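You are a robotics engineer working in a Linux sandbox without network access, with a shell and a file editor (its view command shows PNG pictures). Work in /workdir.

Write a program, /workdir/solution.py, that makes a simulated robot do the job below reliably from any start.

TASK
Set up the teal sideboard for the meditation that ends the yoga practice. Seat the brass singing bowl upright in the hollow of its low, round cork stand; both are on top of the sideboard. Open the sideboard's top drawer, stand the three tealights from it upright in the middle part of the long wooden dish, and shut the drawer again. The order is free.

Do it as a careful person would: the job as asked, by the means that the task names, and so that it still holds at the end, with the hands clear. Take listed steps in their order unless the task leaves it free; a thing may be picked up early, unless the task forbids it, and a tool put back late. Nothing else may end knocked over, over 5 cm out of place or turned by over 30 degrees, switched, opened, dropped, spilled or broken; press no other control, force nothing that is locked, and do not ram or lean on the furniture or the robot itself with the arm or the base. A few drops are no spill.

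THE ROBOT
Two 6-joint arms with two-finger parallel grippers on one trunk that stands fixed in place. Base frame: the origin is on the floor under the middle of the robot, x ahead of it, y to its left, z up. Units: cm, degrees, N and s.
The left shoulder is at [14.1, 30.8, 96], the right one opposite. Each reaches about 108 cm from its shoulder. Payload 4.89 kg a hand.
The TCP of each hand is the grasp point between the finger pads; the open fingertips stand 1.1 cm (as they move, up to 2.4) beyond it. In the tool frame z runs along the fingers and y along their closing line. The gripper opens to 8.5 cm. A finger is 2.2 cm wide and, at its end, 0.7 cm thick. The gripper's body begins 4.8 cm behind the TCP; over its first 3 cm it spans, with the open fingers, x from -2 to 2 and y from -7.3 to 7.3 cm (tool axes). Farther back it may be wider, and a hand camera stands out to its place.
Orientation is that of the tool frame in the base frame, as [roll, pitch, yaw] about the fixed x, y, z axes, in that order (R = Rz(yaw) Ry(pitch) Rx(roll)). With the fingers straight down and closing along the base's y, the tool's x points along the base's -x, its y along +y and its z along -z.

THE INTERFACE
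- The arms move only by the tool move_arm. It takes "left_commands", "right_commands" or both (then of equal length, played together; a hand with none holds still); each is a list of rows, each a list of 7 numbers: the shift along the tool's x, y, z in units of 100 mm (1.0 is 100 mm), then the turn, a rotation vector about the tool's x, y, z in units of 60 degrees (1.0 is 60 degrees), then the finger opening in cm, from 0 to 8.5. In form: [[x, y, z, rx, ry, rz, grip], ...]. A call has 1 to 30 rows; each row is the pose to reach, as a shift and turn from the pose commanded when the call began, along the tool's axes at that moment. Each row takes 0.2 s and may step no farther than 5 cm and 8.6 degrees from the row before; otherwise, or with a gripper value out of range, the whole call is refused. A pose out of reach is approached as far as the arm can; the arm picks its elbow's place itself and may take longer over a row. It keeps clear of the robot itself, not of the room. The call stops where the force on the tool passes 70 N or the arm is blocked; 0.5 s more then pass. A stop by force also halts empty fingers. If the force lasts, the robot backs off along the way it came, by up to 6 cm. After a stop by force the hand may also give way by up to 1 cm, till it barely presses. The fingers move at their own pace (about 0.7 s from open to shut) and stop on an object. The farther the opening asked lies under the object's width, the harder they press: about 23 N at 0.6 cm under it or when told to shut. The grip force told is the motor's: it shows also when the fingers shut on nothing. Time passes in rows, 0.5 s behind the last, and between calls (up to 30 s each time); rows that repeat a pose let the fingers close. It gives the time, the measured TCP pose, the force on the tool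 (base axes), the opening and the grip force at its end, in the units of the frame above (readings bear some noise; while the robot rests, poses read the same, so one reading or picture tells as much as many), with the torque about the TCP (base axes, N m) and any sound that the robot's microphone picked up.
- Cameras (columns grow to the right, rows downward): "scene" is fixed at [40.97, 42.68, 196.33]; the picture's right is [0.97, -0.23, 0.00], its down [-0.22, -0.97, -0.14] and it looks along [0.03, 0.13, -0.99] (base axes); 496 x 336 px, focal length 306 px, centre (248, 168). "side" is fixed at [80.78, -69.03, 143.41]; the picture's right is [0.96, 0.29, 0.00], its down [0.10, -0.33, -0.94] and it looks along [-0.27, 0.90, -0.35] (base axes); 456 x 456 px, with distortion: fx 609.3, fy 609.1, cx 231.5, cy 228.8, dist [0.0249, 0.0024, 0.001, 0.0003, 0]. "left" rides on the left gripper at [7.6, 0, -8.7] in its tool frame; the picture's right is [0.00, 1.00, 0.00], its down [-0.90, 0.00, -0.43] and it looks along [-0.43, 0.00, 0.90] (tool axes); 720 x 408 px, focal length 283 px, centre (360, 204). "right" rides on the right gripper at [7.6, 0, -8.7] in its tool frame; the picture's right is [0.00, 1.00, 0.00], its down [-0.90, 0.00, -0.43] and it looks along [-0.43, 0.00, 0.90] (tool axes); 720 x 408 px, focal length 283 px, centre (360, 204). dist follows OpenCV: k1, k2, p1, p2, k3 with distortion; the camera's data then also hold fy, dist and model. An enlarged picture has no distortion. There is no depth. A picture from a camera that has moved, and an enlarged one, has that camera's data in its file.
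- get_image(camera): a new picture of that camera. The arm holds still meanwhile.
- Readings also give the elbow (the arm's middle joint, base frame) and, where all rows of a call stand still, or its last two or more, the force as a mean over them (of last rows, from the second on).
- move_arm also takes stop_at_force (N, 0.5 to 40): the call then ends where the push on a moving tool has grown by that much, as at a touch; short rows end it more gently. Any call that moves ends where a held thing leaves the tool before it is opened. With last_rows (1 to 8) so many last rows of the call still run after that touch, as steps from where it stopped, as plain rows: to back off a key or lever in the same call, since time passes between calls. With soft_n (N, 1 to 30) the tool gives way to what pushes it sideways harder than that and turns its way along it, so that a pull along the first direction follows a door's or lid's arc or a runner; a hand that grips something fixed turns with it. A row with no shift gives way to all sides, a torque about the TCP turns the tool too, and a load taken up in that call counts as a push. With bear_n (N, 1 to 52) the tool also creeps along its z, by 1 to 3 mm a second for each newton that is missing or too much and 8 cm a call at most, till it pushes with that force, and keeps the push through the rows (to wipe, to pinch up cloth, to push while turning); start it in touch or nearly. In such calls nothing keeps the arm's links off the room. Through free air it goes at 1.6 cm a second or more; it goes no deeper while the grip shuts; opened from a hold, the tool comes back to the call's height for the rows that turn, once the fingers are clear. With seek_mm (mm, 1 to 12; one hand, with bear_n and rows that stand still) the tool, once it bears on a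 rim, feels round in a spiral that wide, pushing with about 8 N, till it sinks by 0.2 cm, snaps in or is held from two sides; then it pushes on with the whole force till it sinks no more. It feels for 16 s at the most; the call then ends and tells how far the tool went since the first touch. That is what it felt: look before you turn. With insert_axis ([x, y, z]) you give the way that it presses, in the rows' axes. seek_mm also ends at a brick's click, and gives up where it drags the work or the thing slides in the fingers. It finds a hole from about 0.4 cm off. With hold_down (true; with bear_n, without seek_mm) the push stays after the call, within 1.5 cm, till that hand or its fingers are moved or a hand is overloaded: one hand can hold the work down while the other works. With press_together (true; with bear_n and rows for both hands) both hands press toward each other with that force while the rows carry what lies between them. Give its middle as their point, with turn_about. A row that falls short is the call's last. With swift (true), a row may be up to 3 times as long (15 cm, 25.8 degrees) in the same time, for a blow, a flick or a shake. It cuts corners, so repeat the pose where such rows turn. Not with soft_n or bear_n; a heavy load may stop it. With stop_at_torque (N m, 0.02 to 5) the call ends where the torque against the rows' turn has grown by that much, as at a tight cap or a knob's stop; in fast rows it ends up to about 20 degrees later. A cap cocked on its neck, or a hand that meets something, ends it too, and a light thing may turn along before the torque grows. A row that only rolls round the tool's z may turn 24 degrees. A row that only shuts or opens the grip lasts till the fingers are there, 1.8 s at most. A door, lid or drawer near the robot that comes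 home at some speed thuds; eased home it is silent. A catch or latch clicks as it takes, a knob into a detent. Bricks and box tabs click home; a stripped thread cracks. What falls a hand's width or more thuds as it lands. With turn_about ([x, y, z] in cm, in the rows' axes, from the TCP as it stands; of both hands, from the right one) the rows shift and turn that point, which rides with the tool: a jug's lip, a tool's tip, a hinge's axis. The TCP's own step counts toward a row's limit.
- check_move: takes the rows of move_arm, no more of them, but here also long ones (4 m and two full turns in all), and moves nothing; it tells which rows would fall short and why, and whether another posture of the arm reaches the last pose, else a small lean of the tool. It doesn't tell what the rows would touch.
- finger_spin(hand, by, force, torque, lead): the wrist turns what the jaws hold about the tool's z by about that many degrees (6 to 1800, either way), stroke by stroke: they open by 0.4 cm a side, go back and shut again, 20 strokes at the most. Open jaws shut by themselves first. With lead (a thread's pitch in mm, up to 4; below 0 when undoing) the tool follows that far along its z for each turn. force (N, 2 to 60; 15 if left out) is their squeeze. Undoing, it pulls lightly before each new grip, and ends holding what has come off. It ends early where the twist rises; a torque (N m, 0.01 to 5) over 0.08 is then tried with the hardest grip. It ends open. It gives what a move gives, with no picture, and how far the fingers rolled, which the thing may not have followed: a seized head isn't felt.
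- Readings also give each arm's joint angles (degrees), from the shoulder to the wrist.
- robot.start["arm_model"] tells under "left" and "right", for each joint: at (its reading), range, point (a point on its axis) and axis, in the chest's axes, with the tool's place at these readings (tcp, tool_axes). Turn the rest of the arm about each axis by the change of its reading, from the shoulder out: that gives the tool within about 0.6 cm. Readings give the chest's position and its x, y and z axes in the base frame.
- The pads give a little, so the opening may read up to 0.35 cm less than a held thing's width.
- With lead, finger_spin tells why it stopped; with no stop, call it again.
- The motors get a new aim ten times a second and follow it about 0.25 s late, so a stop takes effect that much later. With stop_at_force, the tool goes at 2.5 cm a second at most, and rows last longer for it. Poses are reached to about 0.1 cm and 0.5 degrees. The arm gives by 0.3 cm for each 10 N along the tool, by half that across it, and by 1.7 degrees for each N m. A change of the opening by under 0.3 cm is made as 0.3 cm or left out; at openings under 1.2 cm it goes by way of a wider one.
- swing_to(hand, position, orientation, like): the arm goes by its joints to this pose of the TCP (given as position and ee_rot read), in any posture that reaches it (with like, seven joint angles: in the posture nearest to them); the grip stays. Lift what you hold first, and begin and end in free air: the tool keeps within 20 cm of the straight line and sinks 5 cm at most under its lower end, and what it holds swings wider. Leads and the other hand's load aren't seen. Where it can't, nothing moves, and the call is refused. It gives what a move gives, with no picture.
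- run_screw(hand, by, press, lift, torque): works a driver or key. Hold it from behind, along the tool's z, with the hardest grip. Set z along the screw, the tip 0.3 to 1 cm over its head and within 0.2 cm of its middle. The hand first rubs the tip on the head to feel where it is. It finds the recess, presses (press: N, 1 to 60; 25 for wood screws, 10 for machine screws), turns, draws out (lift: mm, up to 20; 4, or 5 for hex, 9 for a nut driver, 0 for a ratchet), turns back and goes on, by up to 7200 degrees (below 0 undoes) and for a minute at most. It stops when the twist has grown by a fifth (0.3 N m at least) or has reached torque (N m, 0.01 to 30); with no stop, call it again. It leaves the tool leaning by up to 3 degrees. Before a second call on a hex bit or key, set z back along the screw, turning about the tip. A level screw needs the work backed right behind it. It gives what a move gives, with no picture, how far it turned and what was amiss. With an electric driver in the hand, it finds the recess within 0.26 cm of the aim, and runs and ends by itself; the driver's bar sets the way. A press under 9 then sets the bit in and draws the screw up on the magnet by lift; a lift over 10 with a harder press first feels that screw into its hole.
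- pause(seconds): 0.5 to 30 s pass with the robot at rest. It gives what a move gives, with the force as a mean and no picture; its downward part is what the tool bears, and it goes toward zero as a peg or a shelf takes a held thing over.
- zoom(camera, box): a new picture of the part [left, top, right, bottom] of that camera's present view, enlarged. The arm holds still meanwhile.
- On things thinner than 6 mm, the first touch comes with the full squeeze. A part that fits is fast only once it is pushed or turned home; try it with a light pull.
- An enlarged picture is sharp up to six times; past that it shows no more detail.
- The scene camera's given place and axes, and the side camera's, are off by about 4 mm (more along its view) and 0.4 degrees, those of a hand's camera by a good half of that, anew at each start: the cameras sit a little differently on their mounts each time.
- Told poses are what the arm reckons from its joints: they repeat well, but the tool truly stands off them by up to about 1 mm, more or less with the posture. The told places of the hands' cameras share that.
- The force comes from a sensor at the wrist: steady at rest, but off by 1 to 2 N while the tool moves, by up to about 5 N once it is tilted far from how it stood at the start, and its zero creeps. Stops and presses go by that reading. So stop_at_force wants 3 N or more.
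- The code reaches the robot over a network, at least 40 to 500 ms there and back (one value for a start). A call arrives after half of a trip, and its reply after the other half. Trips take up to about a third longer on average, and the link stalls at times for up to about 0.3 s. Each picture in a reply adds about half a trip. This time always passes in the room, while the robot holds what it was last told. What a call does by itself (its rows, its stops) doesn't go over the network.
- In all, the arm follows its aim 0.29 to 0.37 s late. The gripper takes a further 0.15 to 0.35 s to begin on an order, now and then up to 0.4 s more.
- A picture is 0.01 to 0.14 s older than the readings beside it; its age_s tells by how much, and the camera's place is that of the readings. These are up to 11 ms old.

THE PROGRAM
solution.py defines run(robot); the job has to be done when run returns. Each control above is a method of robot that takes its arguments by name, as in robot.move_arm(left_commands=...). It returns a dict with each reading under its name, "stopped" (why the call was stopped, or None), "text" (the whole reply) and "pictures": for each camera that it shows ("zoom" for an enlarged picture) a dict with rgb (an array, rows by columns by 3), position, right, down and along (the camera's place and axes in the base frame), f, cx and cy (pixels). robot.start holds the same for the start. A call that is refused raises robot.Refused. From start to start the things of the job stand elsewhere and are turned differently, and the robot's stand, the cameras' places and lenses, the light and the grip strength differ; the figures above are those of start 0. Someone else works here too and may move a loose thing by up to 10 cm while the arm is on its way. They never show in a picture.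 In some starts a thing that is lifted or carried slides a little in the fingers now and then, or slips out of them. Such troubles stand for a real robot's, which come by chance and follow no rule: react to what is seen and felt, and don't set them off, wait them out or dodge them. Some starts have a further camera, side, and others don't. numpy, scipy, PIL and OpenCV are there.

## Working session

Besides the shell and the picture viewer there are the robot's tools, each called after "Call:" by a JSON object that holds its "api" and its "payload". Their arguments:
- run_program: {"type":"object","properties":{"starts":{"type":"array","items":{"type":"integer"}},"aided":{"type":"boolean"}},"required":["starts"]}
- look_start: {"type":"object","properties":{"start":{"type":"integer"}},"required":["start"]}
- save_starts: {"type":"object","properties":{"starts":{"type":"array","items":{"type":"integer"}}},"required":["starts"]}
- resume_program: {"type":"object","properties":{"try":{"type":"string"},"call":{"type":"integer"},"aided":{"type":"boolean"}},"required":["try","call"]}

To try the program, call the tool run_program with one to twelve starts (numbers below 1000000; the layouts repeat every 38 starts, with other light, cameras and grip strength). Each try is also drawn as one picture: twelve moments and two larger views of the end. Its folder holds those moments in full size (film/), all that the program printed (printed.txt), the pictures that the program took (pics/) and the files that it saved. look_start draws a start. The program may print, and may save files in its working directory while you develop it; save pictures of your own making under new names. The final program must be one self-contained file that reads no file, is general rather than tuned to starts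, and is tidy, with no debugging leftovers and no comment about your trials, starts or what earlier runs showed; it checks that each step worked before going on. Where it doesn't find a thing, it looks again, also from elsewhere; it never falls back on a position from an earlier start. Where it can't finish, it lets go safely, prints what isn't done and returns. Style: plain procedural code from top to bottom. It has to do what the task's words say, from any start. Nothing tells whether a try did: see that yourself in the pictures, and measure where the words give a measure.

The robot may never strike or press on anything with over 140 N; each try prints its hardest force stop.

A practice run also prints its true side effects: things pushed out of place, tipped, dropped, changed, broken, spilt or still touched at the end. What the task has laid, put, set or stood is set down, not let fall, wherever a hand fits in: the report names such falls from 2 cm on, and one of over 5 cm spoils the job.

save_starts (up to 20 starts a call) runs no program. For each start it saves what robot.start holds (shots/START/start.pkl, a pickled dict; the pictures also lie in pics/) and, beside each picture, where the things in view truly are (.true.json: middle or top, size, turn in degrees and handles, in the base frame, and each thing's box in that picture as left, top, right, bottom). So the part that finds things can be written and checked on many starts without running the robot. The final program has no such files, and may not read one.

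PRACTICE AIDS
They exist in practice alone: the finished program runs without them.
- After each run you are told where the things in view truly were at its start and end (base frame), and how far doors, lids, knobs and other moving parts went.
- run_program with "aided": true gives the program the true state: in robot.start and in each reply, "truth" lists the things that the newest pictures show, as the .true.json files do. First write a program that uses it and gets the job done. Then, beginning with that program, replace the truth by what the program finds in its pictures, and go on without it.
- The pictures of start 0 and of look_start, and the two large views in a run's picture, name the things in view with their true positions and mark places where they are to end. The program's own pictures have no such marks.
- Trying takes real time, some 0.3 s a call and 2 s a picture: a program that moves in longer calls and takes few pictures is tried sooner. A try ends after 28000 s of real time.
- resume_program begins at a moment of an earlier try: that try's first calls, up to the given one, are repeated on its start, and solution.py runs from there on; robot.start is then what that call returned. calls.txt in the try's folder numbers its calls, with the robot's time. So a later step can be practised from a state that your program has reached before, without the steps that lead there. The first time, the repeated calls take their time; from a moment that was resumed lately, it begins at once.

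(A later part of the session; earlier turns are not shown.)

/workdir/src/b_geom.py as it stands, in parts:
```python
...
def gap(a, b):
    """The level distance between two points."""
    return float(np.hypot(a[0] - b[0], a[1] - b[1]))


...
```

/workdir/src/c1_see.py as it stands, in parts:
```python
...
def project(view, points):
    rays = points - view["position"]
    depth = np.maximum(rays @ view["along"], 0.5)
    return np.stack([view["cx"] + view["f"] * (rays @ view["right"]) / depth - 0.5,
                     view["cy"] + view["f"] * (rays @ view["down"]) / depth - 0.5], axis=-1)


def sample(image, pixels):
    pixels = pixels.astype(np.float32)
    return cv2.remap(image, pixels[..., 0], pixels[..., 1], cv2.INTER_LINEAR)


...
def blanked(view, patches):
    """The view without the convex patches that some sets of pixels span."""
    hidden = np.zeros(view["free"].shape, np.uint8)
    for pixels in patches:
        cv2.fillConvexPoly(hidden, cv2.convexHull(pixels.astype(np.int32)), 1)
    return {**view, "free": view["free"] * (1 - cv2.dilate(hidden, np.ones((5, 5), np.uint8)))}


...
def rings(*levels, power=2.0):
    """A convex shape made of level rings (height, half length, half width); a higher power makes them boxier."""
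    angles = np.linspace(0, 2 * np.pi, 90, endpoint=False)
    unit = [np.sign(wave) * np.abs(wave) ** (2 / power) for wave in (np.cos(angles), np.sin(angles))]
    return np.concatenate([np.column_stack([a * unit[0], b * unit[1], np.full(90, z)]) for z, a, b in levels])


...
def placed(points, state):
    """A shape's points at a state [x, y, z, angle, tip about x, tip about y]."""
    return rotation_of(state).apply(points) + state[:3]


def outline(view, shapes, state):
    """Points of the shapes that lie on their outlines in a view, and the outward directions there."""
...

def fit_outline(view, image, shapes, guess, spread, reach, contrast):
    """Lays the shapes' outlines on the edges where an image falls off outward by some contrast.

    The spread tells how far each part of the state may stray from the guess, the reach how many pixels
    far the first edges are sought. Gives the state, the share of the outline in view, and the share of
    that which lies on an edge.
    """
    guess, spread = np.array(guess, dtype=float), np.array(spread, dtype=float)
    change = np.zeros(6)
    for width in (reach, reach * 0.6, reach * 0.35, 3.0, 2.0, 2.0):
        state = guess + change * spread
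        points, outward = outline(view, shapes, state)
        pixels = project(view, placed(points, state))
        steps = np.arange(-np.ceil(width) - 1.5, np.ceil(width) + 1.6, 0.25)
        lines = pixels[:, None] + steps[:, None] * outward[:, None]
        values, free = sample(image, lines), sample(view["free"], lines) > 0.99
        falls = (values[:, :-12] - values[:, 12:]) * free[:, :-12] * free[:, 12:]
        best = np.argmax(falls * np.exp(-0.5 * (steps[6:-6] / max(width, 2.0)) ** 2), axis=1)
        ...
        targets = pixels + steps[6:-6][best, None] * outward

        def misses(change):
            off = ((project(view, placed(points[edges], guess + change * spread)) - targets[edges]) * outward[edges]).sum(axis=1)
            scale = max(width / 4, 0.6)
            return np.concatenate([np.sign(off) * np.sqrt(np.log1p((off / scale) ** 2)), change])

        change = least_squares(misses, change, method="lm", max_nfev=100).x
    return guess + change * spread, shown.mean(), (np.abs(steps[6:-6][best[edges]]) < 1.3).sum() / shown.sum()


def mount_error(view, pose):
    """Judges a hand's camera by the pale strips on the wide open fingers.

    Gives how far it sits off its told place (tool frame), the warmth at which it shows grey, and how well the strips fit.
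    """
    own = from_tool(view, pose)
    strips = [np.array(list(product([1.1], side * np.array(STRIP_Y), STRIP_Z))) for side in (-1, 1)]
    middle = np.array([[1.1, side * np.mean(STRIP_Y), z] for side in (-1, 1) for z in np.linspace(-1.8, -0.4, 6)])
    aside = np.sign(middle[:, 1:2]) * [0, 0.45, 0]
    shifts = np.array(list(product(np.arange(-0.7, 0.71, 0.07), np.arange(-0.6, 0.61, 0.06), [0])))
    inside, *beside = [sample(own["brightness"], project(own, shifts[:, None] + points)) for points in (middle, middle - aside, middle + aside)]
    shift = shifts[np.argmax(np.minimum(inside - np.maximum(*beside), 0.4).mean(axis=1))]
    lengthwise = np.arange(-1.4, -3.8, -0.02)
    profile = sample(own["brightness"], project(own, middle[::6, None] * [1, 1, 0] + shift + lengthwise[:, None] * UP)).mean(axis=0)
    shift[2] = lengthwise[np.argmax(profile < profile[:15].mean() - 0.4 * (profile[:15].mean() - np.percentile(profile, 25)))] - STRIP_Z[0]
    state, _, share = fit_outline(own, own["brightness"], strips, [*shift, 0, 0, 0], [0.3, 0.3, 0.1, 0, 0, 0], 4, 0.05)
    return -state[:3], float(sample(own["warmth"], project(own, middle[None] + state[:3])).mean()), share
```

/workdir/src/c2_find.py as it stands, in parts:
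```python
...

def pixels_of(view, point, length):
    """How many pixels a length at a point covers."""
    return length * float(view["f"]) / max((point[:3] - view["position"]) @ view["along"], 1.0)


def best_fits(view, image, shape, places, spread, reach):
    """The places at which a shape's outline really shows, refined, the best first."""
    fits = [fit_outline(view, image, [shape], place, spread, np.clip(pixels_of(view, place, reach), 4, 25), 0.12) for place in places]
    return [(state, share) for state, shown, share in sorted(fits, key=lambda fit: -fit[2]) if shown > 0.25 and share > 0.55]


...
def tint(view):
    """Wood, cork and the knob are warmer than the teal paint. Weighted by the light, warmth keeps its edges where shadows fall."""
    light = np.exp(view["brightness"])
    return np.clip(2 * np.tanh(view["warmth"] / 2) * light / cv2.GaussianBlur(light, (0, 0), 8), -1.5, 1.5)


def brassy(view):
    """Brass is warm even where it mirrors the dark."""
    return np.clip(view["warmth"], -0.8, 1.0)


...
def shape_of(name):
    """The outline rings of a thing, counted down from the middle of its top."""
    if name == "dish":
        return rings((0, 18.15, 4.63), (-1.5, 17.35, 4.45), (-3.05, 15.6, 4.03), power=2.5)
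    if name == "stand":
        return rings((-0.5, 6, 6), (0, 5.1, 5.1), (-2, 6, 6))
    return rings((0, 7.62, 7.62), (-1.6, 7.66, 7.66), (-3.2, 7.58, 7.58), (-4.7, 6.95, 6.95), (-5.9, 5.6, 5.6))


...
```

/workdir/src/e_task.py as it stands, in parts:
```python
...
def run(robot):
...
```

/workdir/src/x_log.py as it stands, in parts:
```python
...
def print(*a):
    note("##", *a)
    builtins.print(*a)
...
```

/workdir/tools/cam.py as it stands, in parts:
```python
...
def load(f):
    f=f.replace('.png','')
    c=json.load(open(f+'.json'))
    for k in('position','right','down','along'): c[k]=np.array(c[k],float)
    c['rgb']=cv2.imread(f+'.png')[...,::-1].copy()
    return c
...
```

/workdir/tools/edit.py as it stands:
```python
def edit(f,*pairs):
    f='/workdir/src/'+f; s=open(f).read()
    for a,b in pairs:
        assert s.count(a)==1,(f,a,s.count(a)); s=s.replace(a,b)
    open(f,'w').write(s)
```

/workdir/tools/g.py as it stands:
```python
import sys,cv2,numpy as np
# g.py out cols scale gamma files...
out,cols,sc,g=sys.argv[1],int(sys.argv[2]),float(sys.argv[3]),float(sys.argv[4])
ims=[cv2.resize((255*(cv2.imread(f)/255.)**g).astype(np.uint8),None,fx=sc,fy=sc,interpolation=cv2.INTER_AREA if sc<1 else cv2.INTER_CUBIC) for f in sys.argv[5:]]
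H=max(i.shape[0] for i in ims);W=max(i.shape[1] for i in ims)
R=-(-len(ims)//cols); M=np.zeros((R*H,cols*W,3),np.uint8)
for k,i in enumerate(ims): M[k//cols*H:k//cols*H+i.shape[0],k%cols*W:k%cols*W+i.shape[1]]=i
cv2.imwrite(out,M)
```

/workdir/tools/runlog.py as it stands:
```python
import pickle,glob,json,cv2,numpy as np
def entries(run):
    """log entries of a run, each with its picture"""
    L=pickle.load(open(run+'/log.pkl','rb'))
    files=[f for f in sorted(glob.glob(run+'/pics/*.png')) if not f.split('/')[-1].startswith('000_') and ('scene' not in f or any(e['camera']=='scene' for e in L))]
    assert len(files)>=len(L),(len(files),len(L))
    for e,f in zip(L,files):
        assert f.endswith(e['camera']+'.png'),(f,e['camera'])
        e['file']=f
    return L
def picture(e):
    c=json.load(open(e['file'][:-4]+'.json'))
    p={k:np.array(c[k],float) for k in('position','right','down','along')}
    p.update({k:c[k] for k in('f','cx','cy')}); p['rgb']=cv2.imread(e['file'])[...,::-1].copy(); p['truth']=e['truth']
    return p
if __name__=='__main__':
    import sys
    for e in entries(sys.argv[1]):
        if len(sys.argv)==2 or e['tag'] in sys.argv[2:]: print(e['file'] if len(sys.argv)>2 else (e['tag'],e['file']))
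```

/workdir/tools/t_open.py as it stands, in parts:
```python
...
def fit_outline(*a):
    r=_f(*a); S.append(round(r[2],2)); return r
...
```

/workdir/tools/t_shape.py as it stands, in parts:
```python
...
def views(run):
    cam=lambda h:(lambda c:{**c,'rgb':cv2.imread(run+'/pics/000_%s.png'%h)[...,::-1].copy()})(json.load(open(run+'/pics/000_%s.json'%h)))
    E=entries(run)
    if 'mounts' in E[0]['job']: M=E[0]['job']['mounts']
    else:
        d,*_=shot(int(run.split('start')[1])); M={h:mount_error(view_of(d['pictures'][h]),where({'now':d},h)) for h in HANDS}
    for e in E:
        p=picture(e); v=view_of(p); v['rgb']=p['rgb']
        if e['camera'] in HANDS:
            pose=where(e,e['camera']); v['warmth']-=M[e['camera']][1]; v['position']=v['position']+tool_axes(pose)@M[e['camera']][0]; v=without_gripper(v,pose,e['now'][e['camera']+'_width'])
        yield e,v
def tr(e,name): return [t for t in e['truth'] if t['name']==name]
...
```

View /workdir/runs/026_start88/pics/135_left.png

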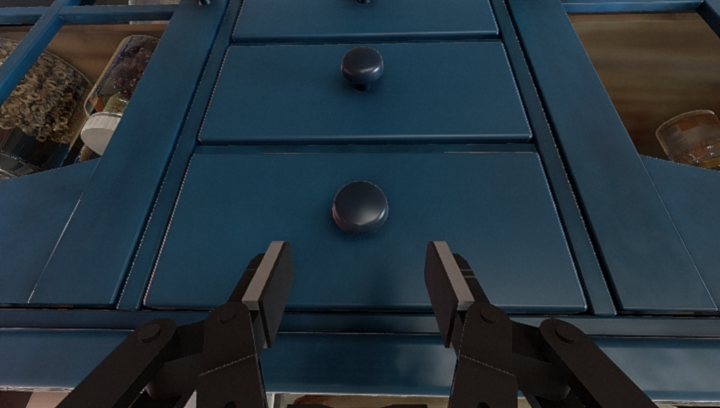

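```bash
cd /workdir; python3 tools/runlog.py runs/026_start93 seat_bowl/attempt take_bowl/seat_bowl confirm/seat_bowl; python3 tools/g.py view/a.png 2 1 0.7 $(python3 tools/runlog.py runs/026_start93 seat_bowl/attempt take_bowl/seat_bowl confirm/seat_bowl) runs/026_start88/pics/138_left.png; cat tools/t_held.py; cat tools/t_map.py | head -30
```

```text
runs/026_start93/pics/179_left.png
runs/026_start93/pics/183_left.png
runs/026_start93/pics/198_left.png
import sys; sys.path.insert(0,'/workdir/tools')
exec(open('/workdir/tools/t_shape.py').read().split('\nif __name')[0].split('def true_frame')[0])
k=0
for run in sys.argv[1:]:
    last=None
    for e,v in views(run):
        h=e['camera']; pose=where(e,h)
        if e['tag'].startswith('take_bowl'): to_rim=e['job']['bowl'][:3]-pose[:3]; t0=tr(e,'singing bowl')[0]; yaw0=t0['yaw']; err=np.round(e['job']['bowl'][:3]-t0['centre']-[0,0,4],2)
        if e['job'].get('held')=='bowl' and tr(e,'singing bowl'):
            t=tr(e,'singing bowl')[0]; z=tool_axes(pose)[:,2]
            print(run,'err at grasp',err,'true tilt',t['tilt'],'dyaw',t['yaw']-yaw0,'expected',np.round(z*(t['yaw']-yaw0)/z[2],1)[[2,0,1]],'true shift',np.round(t['centre']-(pose[:3]+to_rim-[0,0,4]),2))
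            for spread in ([0.1,0.1,0.3,6,3,3],[0.1,0.1,0.3,6,1.5,1.5],[0.1,0.1,0.1,6,3,3],[0.2,0.2,0.4,6,1,1]):
                shape=shape_of('bowl')+to_rim
                s,shown,share=fit_outline(v,brassy(v),[shape],[*pose[:3],0,0,0],spread,25,0.12)
                c=placed(np.array([[0,0,-4.0]])+to_rim,s)[0]
                print('   ',np.round(s-[*pose[:3],0,0,0],2),round(shown,2),round(share,2),'centre err',np.round(c-t['centre'],2),'tilt',np.hypot(*s[4:]).round(1))
            im=v['rgb'][...,::-1].copy()
            for p in project(v,placed(outline(v,[shape],s)[0],s)): cv2.circle(im,tuple(int(round(a)) for a in p),1,(0,255,0),-1)
            cv2.imwrite('/tmp/h%d.png'%k,im); k+=1
import sys; sys.path.insert(0,'/workdir/tools')
exec(''.join(open('/workdir/src/'+f).read() for f in ('a_head.py','b_geom.py','c1_see.py','c2_find.py','d_motion.py','d2_look.py','e_task.py')))
from shots import *
def job_of(s):
    d,T,k,u,v=shot(s)
    return dict(arms={h:arm_measures(d,h) for h in HANDS},knob=k,yaw=bearing(u),opened=24.,dish=np.array([*T['long dish']['top'][:2],DISH_RIM_Z,T['long dish']['yaw'],0,0]),
      stand=np.array([*T['bowl ring']['top'][:2],92.5,0,0,0]),bowl=np.array([*T['singing bowl']['centre'][:2],98.7,0,0,0]),**{'in dish':[]})
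def row(a):
    s,dep=a; job=job_of(s); hand=nearest_hand(job,spot(job,-12,0,0),job['dish'])
    leans={t:slot_pose(job,hand,-6,t,UP)[1] for t in range(-15,16,5)}; tilts=[t for t,l in leans.items() if l<min(leans.values())+2]
    return '%4.1f '%dep+' '.join('%4.1f'%min(best_grasp(job,hand,spot(job,dep-24,sd,76.05),[],tilts)[0],9) for sd in(-11,-9.5,-8,-6.5,-5,-2.5,0,5,8,11))+' '+str(tilts[::len(tilts)-1 or 1])
if __name__=='__main__':
    from multiprocessing import Pool
    for s in eval(sys.argv[1]): print(s); print('\n'.join(Pool(2).map(row,[(s,d) for d in(6.6,8,9.5,11,13,15,17,19,21,23)])))
```

```bash
cd /workdir; python3 tools/runlog.py runs/026_start88 confirm/ready_stand | head -2; python3 tools/g.py view/a.png 2 1 0.7 $(python3 tools/runlog.py runs/026_start93 seat_bowl/attempt take_bowl/seat_bowl confirm/seat_bowl) $(python3 tools/runlog.py runs/026_start88 confirm/ready_stand | head -1); python3 tools/t_held.py runs/026_start93 runs/026_start95 runs/026_start96 runs/026_start97 | cut -c1-200
```

```text
runs/026_start88/pics/143_left.png
runs/026_start88/pics/157_left.png
runs/026_start93 err at grasp [ 0.01  0.   -0.14] true tilt 3 dyaw 4.0 expected [ 4.  -1.9  1.3] true shift [-0.57  0.23 -0.31]
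    [-0.07 -0.08 -0.    5.74 -2.23  0.89] 0.36 0.97 centre err [-0.15 -0.01  0.01] tilt 2.4
    [-0.07 -0.1  -0.05  5.92 -1.9   0.76] 0.35 1.0 centre err [-0.15 -0.01  0.01] tilt 2.0
    [-0.07 -0.07  0.01  5.61 -1.69  1.41] 0.35 1.0 centre err [-0.15  0.02  0.04] tilt 2.2
    [-0.1  -0.1  -0.1   5.6  -1.72  0.56] 0.36 1.0 centre err [-0.15 -0.01 -0.02] tilt 1.8
runs/026_start95 err at grasp [-0.03  0.02 -0.21] true tilt 2 dyaw 7.0 expected [ 7.  -3.3  2.3] true shift [-0.68  0.36 -0.19]
    [-0.01  0.03 -0.5   6.92 -2.82 -2.9 ] 0.37 1.0 centre err [ 0.08  0.02 -0.43] tilt 4.0
    [ 0.02  0.01 -0.36  7.4  -1.99 -1.65] 0.36 1.0 centre err [ 0.    0.07 -0.29] tilt 2.6
    [-0.05 -0.06 -0.02  8.2  -2.76 -1.14] 0.33 1.0 centre err [-0.18  0.01 -0.06] tilt 3.0
    [-0.06  0.03 -0.29  6.86 -1.61 -1.1 ] 0.35 1.0 centre err [-0.05  0.08 -0.21] tilt 1.9
runs/026_start96 err at grasp [ 0.02  0.03 -0.09] true tilt 0 dyaw 3.0 expected [ 3.  -1.3  1.1] true shift [-0.31  0.26  0.13]
    [ 0.03  0.04 -0.39  3.26 -0.52 -2.66] 0.37 0.97 centre err [ 0.15  0.02 -0.36] tilt 2.7
    [ 0.03  0.01 -0.14  3.83 -0.22 -1.48] 0.37 0.97 centre err [ 0.03  0.05 -0.17] tilt 1.5
    [ 0.01 -0.02 -0.03  4.17 -0.43 -1.25] 0.36 0.92 centre err [-0.03  0.04 -0.11] tilt 1.3
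    [ 0.04  0.03 -0.17  3.62 -0.28 -1.5 ] 0.37 0.92 centre err [ 0.07  0.05 -0.21] tilt 1.5
runs/026_start97 err at grasp [ 0.01 -0.17 -0.2 ] true tilt 0 dyaw 3.0 expected [ 3.  -1.4  1. ] true shift [-0.3   0.28  0.2 ]
    [ 0.01  0.01 -0.52  2.15  1.14 -2.63] 0.36 1.0 centre err [ 0.2  -0.06 -0.41] tilt 2.9
    [-0.07 -0.05  0.01  2.94  0.14 -1.17] 0.36 0.94 centre err [-0.02 -0.1  -0.1 ] tilt 1.2
    [-0.06 -0.07  0.    3.08 -0.11 -1.38] 0.35 0.94 centre err [-0.02 -0.12 -0.11] tilt 1.4
    [-0.06 -0.08  0.24  3.54  0.09 -0.21] 0.34 0.97 centre err [-0.12 -0.1   0.06] tilt 0.2
```

View /workdir/view/a.png

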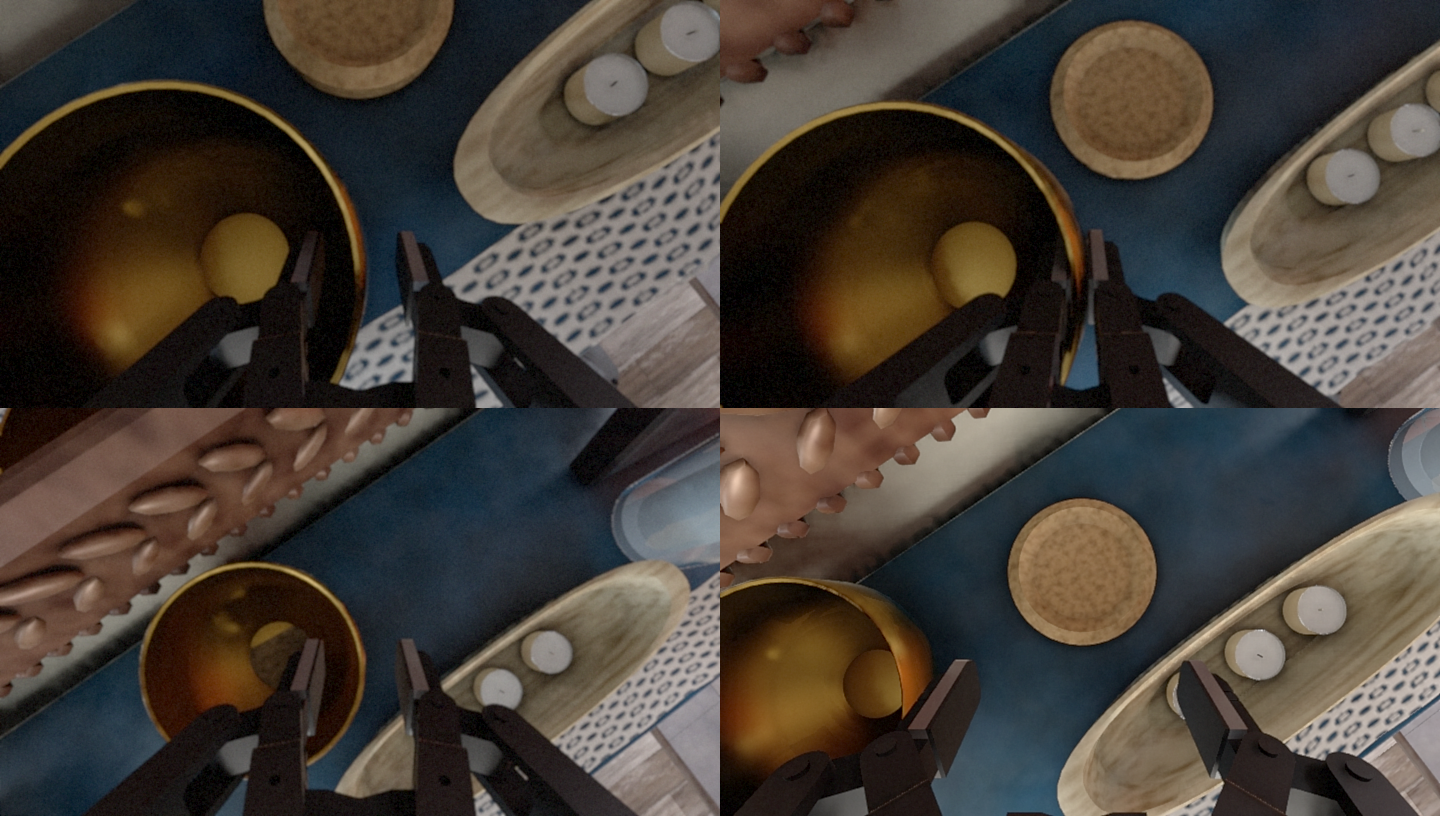

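```bash
cd /workdir; cat > /tmp/d1.py <<'E'
import sys; sys.path.insert(0,'/workdir/tools')
exec(open('/workdir/tools/t_shape.py').read())
for e,v in views('runs/026_start88'):
    if e['tag']=='confirm/ready_stand':
        job=e['job']
        print(job['dish'],job['bowl'],job['stand'],v['position'],v['along'])
        b=blanked(v,[project(v,placed(shape_of(o),job[o])) for o in('dish','bowl')])
        t=tint(v)
        cv2.imwrite('view/a.png',np.vstack([(v['rgb'][...,::-1]*(0.3+0.7*b['free'][...,None])).astype(np.uint8),np.repeat(np.clip(128+100*t,0,255).astype(np.uint8)[...,None],3,2)]))
        print(fit_outline(b,t,[shape_of('stand')],job['stand'],[1,1,0,0,0,0],pixels_of(v,job['stand'],1),0.12))
        print(tr(e,'bowl ring'))
        break
E
python3 /tmp/d1.py
```

```text
[ 83.16228696  -4.44771643  95.55       -89.25013579   0.
   0.        ] [99.2027913  22.94373621 98.73325366  0.         -1.45385438  3.36017342] [97.14466097  3.14709011 92.5         0.          0.          0.        ] [ 92.42490435   6.24930433 115.12464997] [ 0.0635 -0.0443 -0.997 ]
(array([96.46343761,  3.26919772, 92.5       ,  0.        ,  0.        ,
        0.        ]), np.float64(1.0), np.float64(0.52))
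[{'name': 'bowl ring', 'top': [96.5, 3.0, 91.3], 'size': [5.9, 5.9], 'yaw': -90.0}]
```

View /workdir/view/a.png

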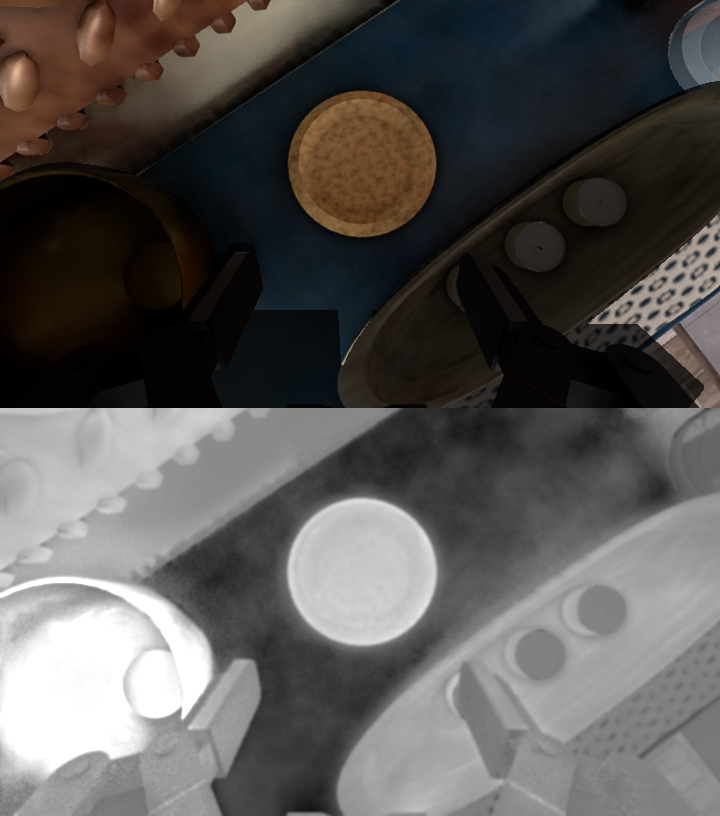

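```bash
cd /workdir; cat > tools/t_share.py <<'E'
import sys; sys.path.insert(0,'/workdir/tools')
exec(open('/workdir/tools/t_shape.py').read())
def work(run):
    out=[]
    for e,v in views(run):
        job=e['job']; tag=e['tag']
        names={'confirm/ready_stand':['stand'],'seat_bowl/attempt':['stand'],'confirm/take_bowl':['bowl'],'take_bowl/seat_bowl':['bowl'],'confirm/seat_bowl':['bowl'],
               'lower_into_dish/stand_one_light':['dish'],'look_into_dish/stand_one_light':['dish'],'overview/seat_bowl':['dish','bowl','stand'],'overview/inspect':['dish','bowl']}.get(tag,[])
        for name in names:
            t=tr(e,{"dish": "long dish", "stand": "bowl ring", "bowl": "singing bowl"}[name])
            if not t or name not in job: continue
            t=t[0]; g=job[name].copy(); c=(t['centre'] if name=='bowl' else t['top'])
            if gap(g,c)>1.5: continue
            w=v
            if name=='stand': w=blanked(v,[project(v,placed(shape_of(o),job[o])) for o in('dish','bowl')]) if tag!='seat_bowl/attempt' else v
            im=brassy(w) if name=='bowl' else tint(w)
            row=[run.split('/')[-1],tag,name]
            for zs in (0,0.4):
                sp={'dish':[1,1,zs,3,0,0],'stand':[1,1,zs,0,0,0],'bowl':[1,1,0.5,0,3,3]}[name]
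                s,shown,share=fit_outline(w,im,[shape_of(name)],g,sp,np.clip(pixels_of(w,g,1),4,25),0.12)
                row+=[shown,share,s[2]-g[2],gap(s,c)]
            out.append(row)
    return out
if __name__=='__main__':
    from multiprocessing import Pool
    R=sum(Pool(2).map(work,sys.argv[1:]),[])
    pickle.dump(R,open('/tmp/share.pkl','wb'))
    for key in sorted({(r[2],r[1]) for r in R}):
        A=np.array([r[3:] for r in R if (r[2],r[1])==key])
        print(key,len(A),'shown min %.2f'%A[:,0].min(),'share',np.round(np.percentile(A[:,1],[0,10,50]),2),'err',np.round(np.percentile(A[:,3],[50,90,100]),2),'| z free: share',np.round(np.percentile(A[:,5],[0,10,50]),2),'dz',np.round(np.percentile(A[:,6],[0,50,100]),2),'err',np.round(np.percentile(A[:,7],[50,90,100]),2))
E
time python3 tools/t_share.py runs/024* runs/025* runs/026*
```

```text
('bowl', 'confirm/seat_bowl') 22 shown min 0.66 share [0.87 0.99 1.  ] err [0.18 0.31 0.53] | z free: share [0.87 0.99 1.  ] dz [-0.1   0.1   0.33] err [0.18 0.31 0.53]
('bowl', 'confirm/take_bowl') 65 shown min 0.39 share [0.91 0.98 1.  ] err [0.08 0.16 0.28] | z free: share [0.91 0.98 1.  ] dz [-0.92 -0.33  0.19] err [0.08 0.16 0.28]
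('bowl', 'overview/inspect') 27 shown min 1.00 share [0.75 0.9  0.95] err [0.43 0.66 1.82] | z free: share [0.75 0.9  0.95] dz [-0.92 -0.49  0.92] err [0.43 0.66 1.82]
('bowl', 'overview/seat_bowl') 44 shown min 0.89 share [0.88 0.91 0.99] err [0.27 0.4  0.6 ] | z free: share [0.88 0.91 0.99] dz [-0.49  0.16  1.01] err [0.27 0.4  0.6 ]
('bowl', 'take_bowl/seat_bowl') 22 shown min 0.41 share [0.95 0.98 1.  ] err [0.08 0.17 0.21] | z free: share [0.95 0.98 1.  ] dz [-0.44 -0.3  -0.02] err [0.08 0.17 0.21]
('dish', 'look_into_dish/stand_one_light') 69 shown min 0.78 share [0.67 0.87 0.99] err [0.13 0.23 0.31] | z free: share [0.73 0.91 0.99] dz [-0.03  0.09  0.42] err [0.14 0.3  0.4 ]
('dish', 'lower_into_dish/stand_one_light') 142 shown min 0.46 share [0.5  0.76 0.92] err [0.15 0.31 0.87] | z free: share [0.53 0.82 0.92] dz [-0.15  0.07  0.25] err [0.18 0.39 0.85]
('dish', 'overview/inspect') 27 shown min 1.00 share [0.89 0.95 1.  ] err [0.3  0.42 0.5 ] | z free: share [0.92 0.95 0.98] dz [0.22 0.75 1.32] err [0.65 0.83 0.94]
('dish', 'overview/seat_bowl') 44 shown min 1.00 share [0.91 0.92 1.  ] err [0.27 0.34 0.47] | z free: share [0.95 0.96 0.98] dz [0.36 1.   1.37] err [0.63 0.81 0.99]
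('stand', 'confirm/ready_stand') 66 shown min 1.00 share [0.51 0.53 0.72] err [0.16 0.26 0.28] | z free: share [1. 1. 1.] dz [0.31 0.53 0.74] err [0.15 0.23 0.29]
('stand', 'overview/seat_bowl') 44 shown min 0.85 share [0.86 0.95 1.  ] err [0.61 0.69 1.12] | z free: share [0.88 0.94 1.  ] dz [-0.78  0.07  0.78] err [0.46 0.85 1.35]
('stand', 'seat_bowl/attempt') 22 shown min 0.70 share [0.78 0.84 0.95] err [0.21 0.35 0.43] | z free: share [0.95 0.99 1.  ] dz [0.08 0.26 0.36] err [0.12 0.21 0.36]
real	0m27.281s
user	0m51.699s
sys	0m1.263s
```

```bash
cd /workdir; cat > tools/t_stand.py <<'E'
import sys; sys.path.insert(0,'/workdir/tools')
exec(open('/workdir/tools/t_shape.py').read())
SH={'now':((-0.5,6,6),(0,5.1,5.1),(-2,6,6)),'a':((-0.5,6.12,6.12),(0,5.1,5.1),(-2,6.12,6.12)),'b':((0,6,6),(-2,6,6)),'c':((-0.5,6.15,6.15),(0,5.1,5.1),(-2,6,6)),'d':((-0.2,6.05,6.05),(0,5.1,5.1),(-2,6.05,6.05)),'e':((-0.5,6.12,6.12),(0,5.4,5.4),(-2,5.8,5.8)),'f':((-0.8,6.2,6.2),(0,5.4,5.4),(-2,6,6))}
def work(run):
    out=[]
    for e,v in views(run):
        job=e['job']; tag=e['tag']
        if tag in('confirm/ready_stand','seat_bowl/attempt','overview/seat_bowl','take_bowl/seat_bowl'):
            t=tr(e,'bowl ring')
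            if not t: continue
            g=job['stand'].copy(); c=t[0]['top']
            if gap(g,c)>1.5 or (run.endswith('88') and len(out)>12): continue
            w=blanked(v,[project(v,placed(shape_of(o),job[o])) for o in('dish','bowl')]) if tag!='seat_bowl/attempt' else v
            im=tint(w)
            for k,sh in SH.items():
                row=[k,tag]
                for zs in (0,0.3):
                    s,shown,share=fit_outline(w,im,[rings(*sh)],g,[1,1,zs,0,0,0],np.clip(pixels_of(w,g,1),4,25),0.12)
                    row+=[shown,share,s[2]-g[2],gap(s,c)]
                if shown>0.25: out.append(row)
    return out
if __name__=='__main__':
    from multiprocessing import Pool
    R=sum(Pool(2).map(work,sys.argv[1:]),[])
    for key in sorted({(r[1],r[0]) for r in R}):
        A=np.array([r[2:] for r in R if (r[1],r[0])==key])
        print(key,len(A),'share',np.round(np.percentile(A[:,1],[0,10,50]),2),'err',np.round(np.percentile(A[:,3],[50,90,100]),2),'| z free: share',np.round(np.percentile(A[:,5],[0,10,50]),2),'dz',np.round(np.percentile(A[:,6],[0,50,100]),2),'err',np.round(np.percentile(A[:,7],[50,90,100]),2))
E
python3 tools/t_stand.py runs/024* runs/025* runs/026*; python3 -c "
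import pickle
for r in pickle.load(open('/tmp/share.pkl','rb')):
    if r[2]=='dish' and r[4]<0.74: print(r[:3],[round(float(x),2) for x in r[3:]])"
```

```text
('confirm/ready_stand', 'a') 57 share [1. 1. 1.] err [0.1  0.19 0.31] | z free: share [1. 1. 1.] dz [-0.14  0.05  0.29] err [0.1  0.19 0.3 ]
('confirm/ready_stand', 'b') 57 share [1. 1. 1.] err [0.13 0.25 0.29] | z free: share [1. 1. 1.] dz [-0.19  0.01  0.23] err [0.13 0.23 0.29]
('confirm/ready_stand', 'c') 57 share [1. 1. 1.] err [0.1  0.19 0.31] | z free: share [1. 1. 1.] dz [-0.26 -0.06  0.17] err [0.1  0.21 0.32]
('confirm/ready_stand', 'd') 57 share [1. 1. 1.] err [0.1  0.22 0.26] | z free: share [1. 1. 1.] dz [-0.18  0.02  0.25] err [0.1  0.2  0.27]
('confirm/ready_stand', 'e') 57 share [1. 1. 1.] err [0.1  0.19 0.31] | z free: share [1. 1. 1.] dz [-0.14  0.05  0.29] err [0.1  0.19 0.3 ]
('confirm/ready_stand', 'f') 57 share [1. 1. 1.] err [0.12 0.26 0.36] | z free: share [1. 1. 1.] dz [-0.15  0.05  0.29] err [0.11 0.26 0.36]
('confirm/ready_stand', 'now') 57 share [0.52 0.62 0.76] err [0.14 0.22 0.28] | z free: share [1. 1. 1.] dz [0.31 0.51 0.73] err [0.13 0.23 0.29]
('overview/seat_bowl', 'a') 35 share [0.87 0.93 1.  ] err [0.51 0.67 1.02] | z free: share [0.86 0.92 1.  ] dz [-1.09 -0.46  0.08] err [0.97 1.31 1.72]
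('overview/seat_bowl', 'b') 35 share [0.75 0.9  1.  ] err [0.21 0.48 0.84] | z free: share [0.86 0.9  1.  ] dz [-1.21 -0.67 -0.26] err [0.72 1.16 1.47]
('overview/seat_bowl', 'c') 35 share [0.86 0.93 1.  ] err [0.41 0.56 0.93] | z free: share [0.86 0.92 1.  ] dz [-0.99 -0.29  0.27] err [0.71 1.07 1.46]
('overview/seat_bowl', 'd') 35 share [0.77 0.91 1.  ] err [0.33 0.55 0.91] | z free: share [0.87 0.92 1.  ] dz [-1.18 -0.59 -0.15] err [0.79 1.16 1.53]
('overview/seat_bowl', 'e') 35 share [0.88 0.94 1.  ] err [0.37 0.5  0.91] | z free: share [0.86 0.94 1.  ] dz [-0.49  0.1   0.77] err [0.33 0.67 0.96]
('overview/seat_bowl', 'f') 35 share [0.85 0.95 1.  ] err [0.56 0.73 1.14] | z free: share [0.9  0.95 1.  ] dz [-0.61 -0.05  0.59] err [0.64 0.99 1.43]
('overview/seat_bowl', 'now') 35 share [0.86 0.94 1.  ] err [0.56 0.7  1.12] | z free: share [0.88 0.93 1.  ] dz [-0.63 -0.03  0.67] err [0.52 0.86 1.26]
('seat_bowl/attempt', 'a') 22 share [0.75 0.78 0.99] err [0.17 0.31 0.37] | z free: share [0.93 1.   1.  ] dz [-0.3  -0.13 -0.03] err [0.26 0.39 0.52]
('seat_bowl/attempt', 'b') 22 share [0.74 0.76 0.79] err [0.21 0.41 0.45] | z free: share [0.77 0.82 0.96] dz [-0.38 -0.24 -0.09] err [0.11 0.19 0.36]
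('seat_bowl/attempt', 'c') 22 share [0.87 1.   1.  ] err [0.14 0.27 0.37] | z free: share [0.99 1.   1.  ] dz [-0.29 -0.11 -0.01] err [0.19 0.32 0.46]
('seat_bowl/attempt', 'd') 22 share [0.74 0.76 0.8 ] err [0.16 0.3  0.34] | z free: share [0.83 0.94 1.  ] dz [-0.39 -0.22 -0.11] err [0.14 0.27 0.44]
('seat_bowl/attempt', 'e') 22 share [1. 1. 1.] err [0.13 0.24 0.34] | z free: share [1. 1. 1.] dz [-0.13  0.04  0.16] err [0.11 0.22 0.36]
('seat_bowl/attempt', 'f') 22 share [1. 1. 1.] err [0.25 0.38 0.46] | z free: share [1. 1. 1.] dz [-0.1   0.06  0.18] err [0.22 0.35 0.47]
('seat_bowl/attempt', 'now') 22 share [0.78 0.84 0.95] err [0.21 0.35 0.43] | z free: share [0.92 1.   1.  ] dz [0.09 0.25 0.36] err [0.12 0.21 0.36]
('take_bowl/seat_bowl', 'a') 21 share [0.73 0.89 0.98] err [0.31 0.48 0.55] | z free: share [0.93 0.96 1.  ] dz [-0.27 -0.14  0.16] err [0.35 0.58 0.68]
('take_bowl/seat_bowl', 'b') 21 share [0.64 0.71 0.88] err [0.24 0.39 0.5 ] | z free: share [0.78 0.81 0.92] dz [-0.7  -0.25  0.25] err [0.32 0.67 0.75]
('take_bowl/seat_bowl', 'c') 21 share [0.95 0.97 1.  ] err [0.21 0.36 0.44] | z free: share [0.96 0.98 1.  ] dz [-0.3  -0.13  0.09] err [0.25 0.42 0.51]
('take_bowl/seat_bowl', 'd') 21 share [0.68 0.72 0.92] err [0.25 0.42 0.48] | z free: share [0.83 0.85 0.98] dz [-0.55 -0.28  0.17] err [0.36 0.61 0.75]
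('take_bowl/seat_bowl', 'e') 21 share [0.94 0.97 1.  ] err [0.13 0.22 0.31] | z free: share [0.97 0.99 1.  ] dz [-0.32  0.    0.32] err [0.1  0.19 0.41]
('take_bowl/seat_bowl', 'f') 21 share [0.84 0.96 1.  ] err [0.27 0.43 0.45] | z free: share [0.97 0.98 1.  ] dz [-0.42  0.03  0.56] err [0.24 0.39 0.58]
('take_bowl/seat_bowl', 'now') 21 share [0.78 0.84 0.96] err [0.27 0.42 0.48] | z free: share [0.89 0.93 0.99] dz [0.03 0.18 0.49] err [0.13 0.31 0.4 ]
['025_start10', 'lower_into_dish/stand_one_light', 'dish'] [0.51, 0.73, 0.0, 0.16, 0.49, 0.86, 0.18, 0.37]
['025_start18', 'lower_into_dish/stand_one_light', 'dish'] [0.93, 0.68, 0.0, 0.13, 0.93, 0.66, 0.14, 0.27]
['025_start18', 'lower_into_dish/stand_one_light', 'dish'] [0.51, 0.59, 0.0, 0.29, 0.51, 0.53, 0.09, 0.64]
['025_start18', 'lower_into_dish/stand_one_light', 'dish'] [0.96, 0.69, 0.0, 0.15, 0.96, 0.68, 0.2, 0.38]
['025_start18', 'lower_into_dish/stand_one_light', 'dish'] [1.0, 0.7, 0.0, 0.18, 1.0, 0.66, 0.22, 0.44]
['025_start18', 'lower_into_dish/stand_one_light', 'dish'] [0.56, 0.7, 0.0, 0.32, 0.53, 0.66, 0.16, 0.85]
['025_start5', 'lower_into_dish/stand_one_light', 'dish'] [0.52, 0.71, 0.0, 0.07, 0.51, 0.82, 0.22, 0.39]
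['025_start5', 'look_into_dish/stand_one_light', 'dish'] [0.92, 0.67, 0.0, 0.18, 0.9, 0.88, 0.42, 0.29]
['026_start90', 'lower_into_dish/stand_one_light', 'dish'] [0.51, 0.73, 0.0, 0.1, 0.5, 0.9, 0.21, 0.37]
['026_start97', 'lower_into_dish/stand_one_light', 'dish'] [0.52, 0.56, 0.0, 0.13, 0.52, 0.69, 0.15, 0.19]
['026_start97', 'look_into_dish/stand_one_light', 'dish'] [0.93, 0.7, 0.0, 0.14, 0.92, 0.77, 0.16, 0.11]
['026_start97', 'lower_into_dish/stand_one_light', 'dish'] [0.48, 0.5, 0.0, 0.12, 0.48, 0.6, 0.2, 0.33]
['026_start97', 'lower_into_dish/stand_one_light', 'dish'] [0.49, 0.53, 0.0, 0.13, 0.47, 0.6, 0.18, 0.35]
['026_start97', 'lower_into_dish/stand_one_light', 'dish'] [0.48, 0.58, 0.0, 0.07, 0.46, 0.65, 0.18, 0.29]
```

```bash
cd /workdir; python3 - <<'E'
import sys; sys.path.insert(0,'tools')
from edit import edit
edit('c2_find.py',("rings((-0.5, 6, 6), (0, 5.1, 5.1), (-2, 6, 6))","rings((-0.5, 6.12, 6.12), (0, 5.4, 5.4), (-2, 5.8, 5.8))"))
E
cat > /tmp/d2.py <<'E'
import sys; sys.path.insert(0,'/workdir/tools')
exec(open('/workdir/tools/t_shape.py').read())
k=0
for run,n in (('runs/026_start97',2),('runs/025_start18',2)):
  c=0
  for e,v in views(run):
    if e['tag']=='lower_into_dish/stand_one_light':
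        job=e['job']; g=job['dish']; im=tint(v); sh=shape_of('dish')
        s,shown,share=fit_outline(v,im,[sh],g,[1,1,0,3,0,0],np.clip(pixels_of(v,g,1),4,25),0.12)
        if share<0.7 and c<n:
            c+=1
            a=(255*(v['rgb'][...,::-1]/255.)**0.7*(0.5+0.5*v['free'][...,None])).astype(np.uint8).copy(); b=np.repeat(np.clip(128+100*im,0,255).astype(np.uint8)[...,None],3,2)
            for p in project(v,placed(outline(v,[sh],s)[0],s)):
                for i in (a,b): cv2.circle(i,tuple(int(round(x)) for x in p),1,(0,255,0),-1)
            cv2.imwrite('/tmp/h%d.png'%k,np.hstack([a,b])); k+=1; print(run,shown,share)
cv2.imwrite('view/a.png',np.vstack([cv2.imread('/tmp/h%d.png'%i) for i in (0,2,3)]))
E
python3 /tmp/d2.py
```

```text
runs/026_start97 0.52 0.5576923076923077
runs/026_start97 0.48 0.5
runs/025_start18 0.93 0.6774193548387096
runs/025_start18 0.51 0.5882352941176471
```

View /workdir/view/a.png

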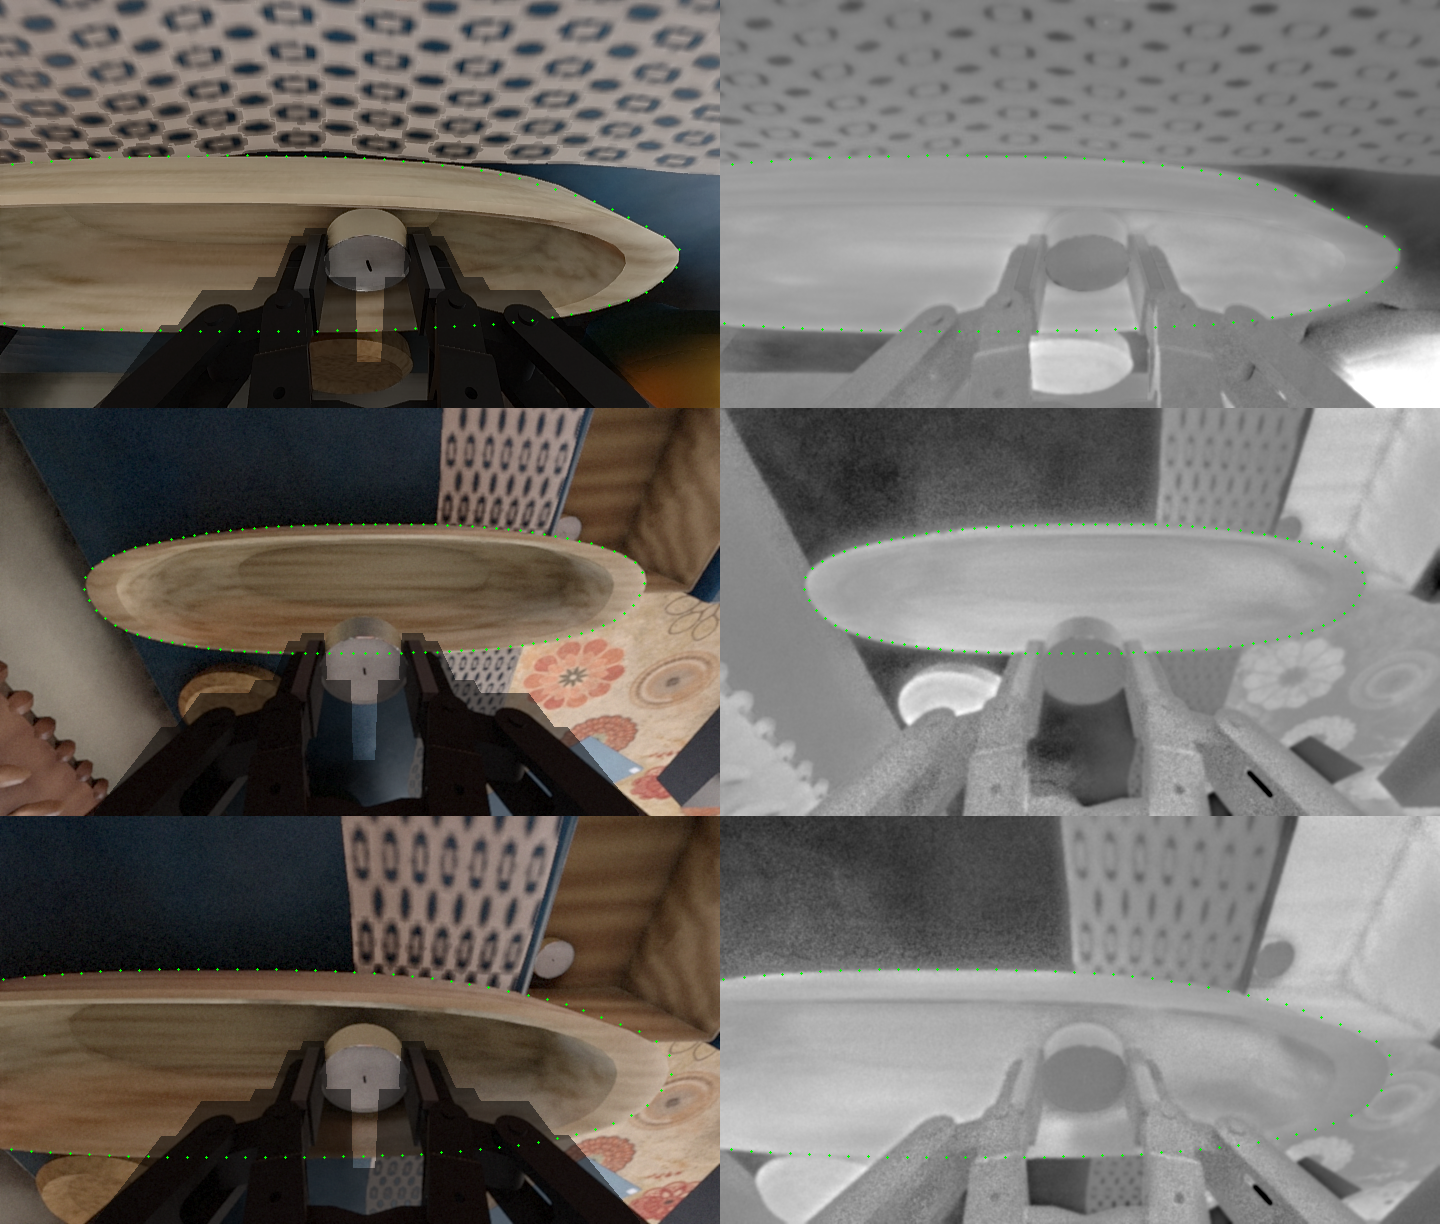

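```bash
cd /workdir; python3 - <<'E'
import sys; sys.path.insert(0,'tools')
from edit import edit
edit('c1_see.py',("""def fit_outline(view, image, shapes, guess, spread, reach, contrast):
""","""def fit_outline(view, image, shapes, guess, spread, reach, contrast, slack=0.12):
"""),
("""    far the first edges are sought. Gives the state, the share of the outline in view, and the share of
    that which lies on an edge.
""","""    far the first edges are sought, the slack how true the shapes are. Gives the state, the share of the
    outline in view, and the share of that which lies on an edge.
"""),
("""    change = np.zeros(6)
    for width in (reach, reach * 0.6, reach * 0.35, 3.0, 2.0, 2.0):""","""    change, close = np.zeros(6), np.clip(pixels_of(view, placed(shapes[0], guess).mean(axis=0), slack), 1.3, 3.0)
    for width in (reach, reach * 0.6, reach * 0.35, 3.0, 2.0, 1.5 * close):"""),
("< 1.3).sum() / shown.sum()","< close).sum() / shown.sum()"),
("[0.3, 0.3, 0.1, 0, 0, 0], 4, 0.05)","[0.3, 0.3, 0.1, 0, 0, 0], 4, 0.05, 0.0)"),
("""def sample(image, pixels):""",'''def pixels_of(view, point, length):
    """How many pixels a length at a point covers."""
    return length * float(view["f"]) / max((point[:3] - view["position"]) @ view["along"], 1.0)


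def sample(image, pixels):'''))
s=open('src/c2_find.py').read()
a=s.index('def pixels_of'); b=s.index('def best_fits')
open('src/c2_find.py','w').write(s[:a]+s[b:])
E
head -8 src/c2_find.py; python3 tools/t_share.py runs/024* runs/025* runs/026* | cut -d'|' -f1
```

```text
def flatten(view, origin, axes, halves, cell):
    """A grid of points on a plane, and the pixels at which a view shows them."""
    first, second = np.meshgrid(*[np.arange(-half, half + cell, cell) for half in halves])
    grid = origin + first[..., None] * axes[0] + second[..., None] * axes[1]
    return grid, project(view, grid)

('bowl', 'confirm/seat_bowl') 22 shown min 0.66 share [0.87 1.   1.  ] err [0.18 0.31 0.53] 
('bowl', 'confirm/take_bowl') 65 shown min 0.39 share [0.93 0.97 1.  ] err [0.08 0.16 0.28] 
('bowl', 'overview/inspect') 27 shown min 1.00 share [0.75 0.9  0.95] err [0.43 0.66 1.82] 
('bowl', 'overview/seat_bowl') 44 shown min 0.89 share [0.88 0.91 0.99] err [0.27 0.4  0.6 ] 
('bowl', 'take_bowl/seat_bowl') 22 shown min 0.41 share [0.98 1.   1.  ] err [0.08 0.17 0.2 ] 
('dish', 'look_into_dish/stand_one_light') 69 shown min 0.78 share [0.71 0.88 1.  ] err [0.13 0.23 0.32] 
('dish', 'lower_into_dish/stand_one_light') 142 shown min 0.46 share [0.56 0.8  0.93] err [0.15 0.3  0.8 ] 
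('dish', 'overview/inspect') 27 shown min 1.00 share [0.89 0.95 1.  ] err [0.3  0.42 0.5 ] 
('dish', 'overview/seat_bowl') 44 shown min 1.00 share [0.91 0.92 1.  ] err [0.27 0.34 0.47] 
('stand', 'confirm/ready_stand') 66 shown min 1.00 share [1. 1. 1.] err [0.11 0.19 0.31] 
('stand', 'overview/seat_bowl') 44 shown min 0.85 share [0.88 0.95 1.  ] err [0.42 0.49 0.91] 
('stand', 'seat_bowl/attempt') 22 shown min 0.67 share [1. 1. 1.] err [0.13 0.24 0.34] 
```

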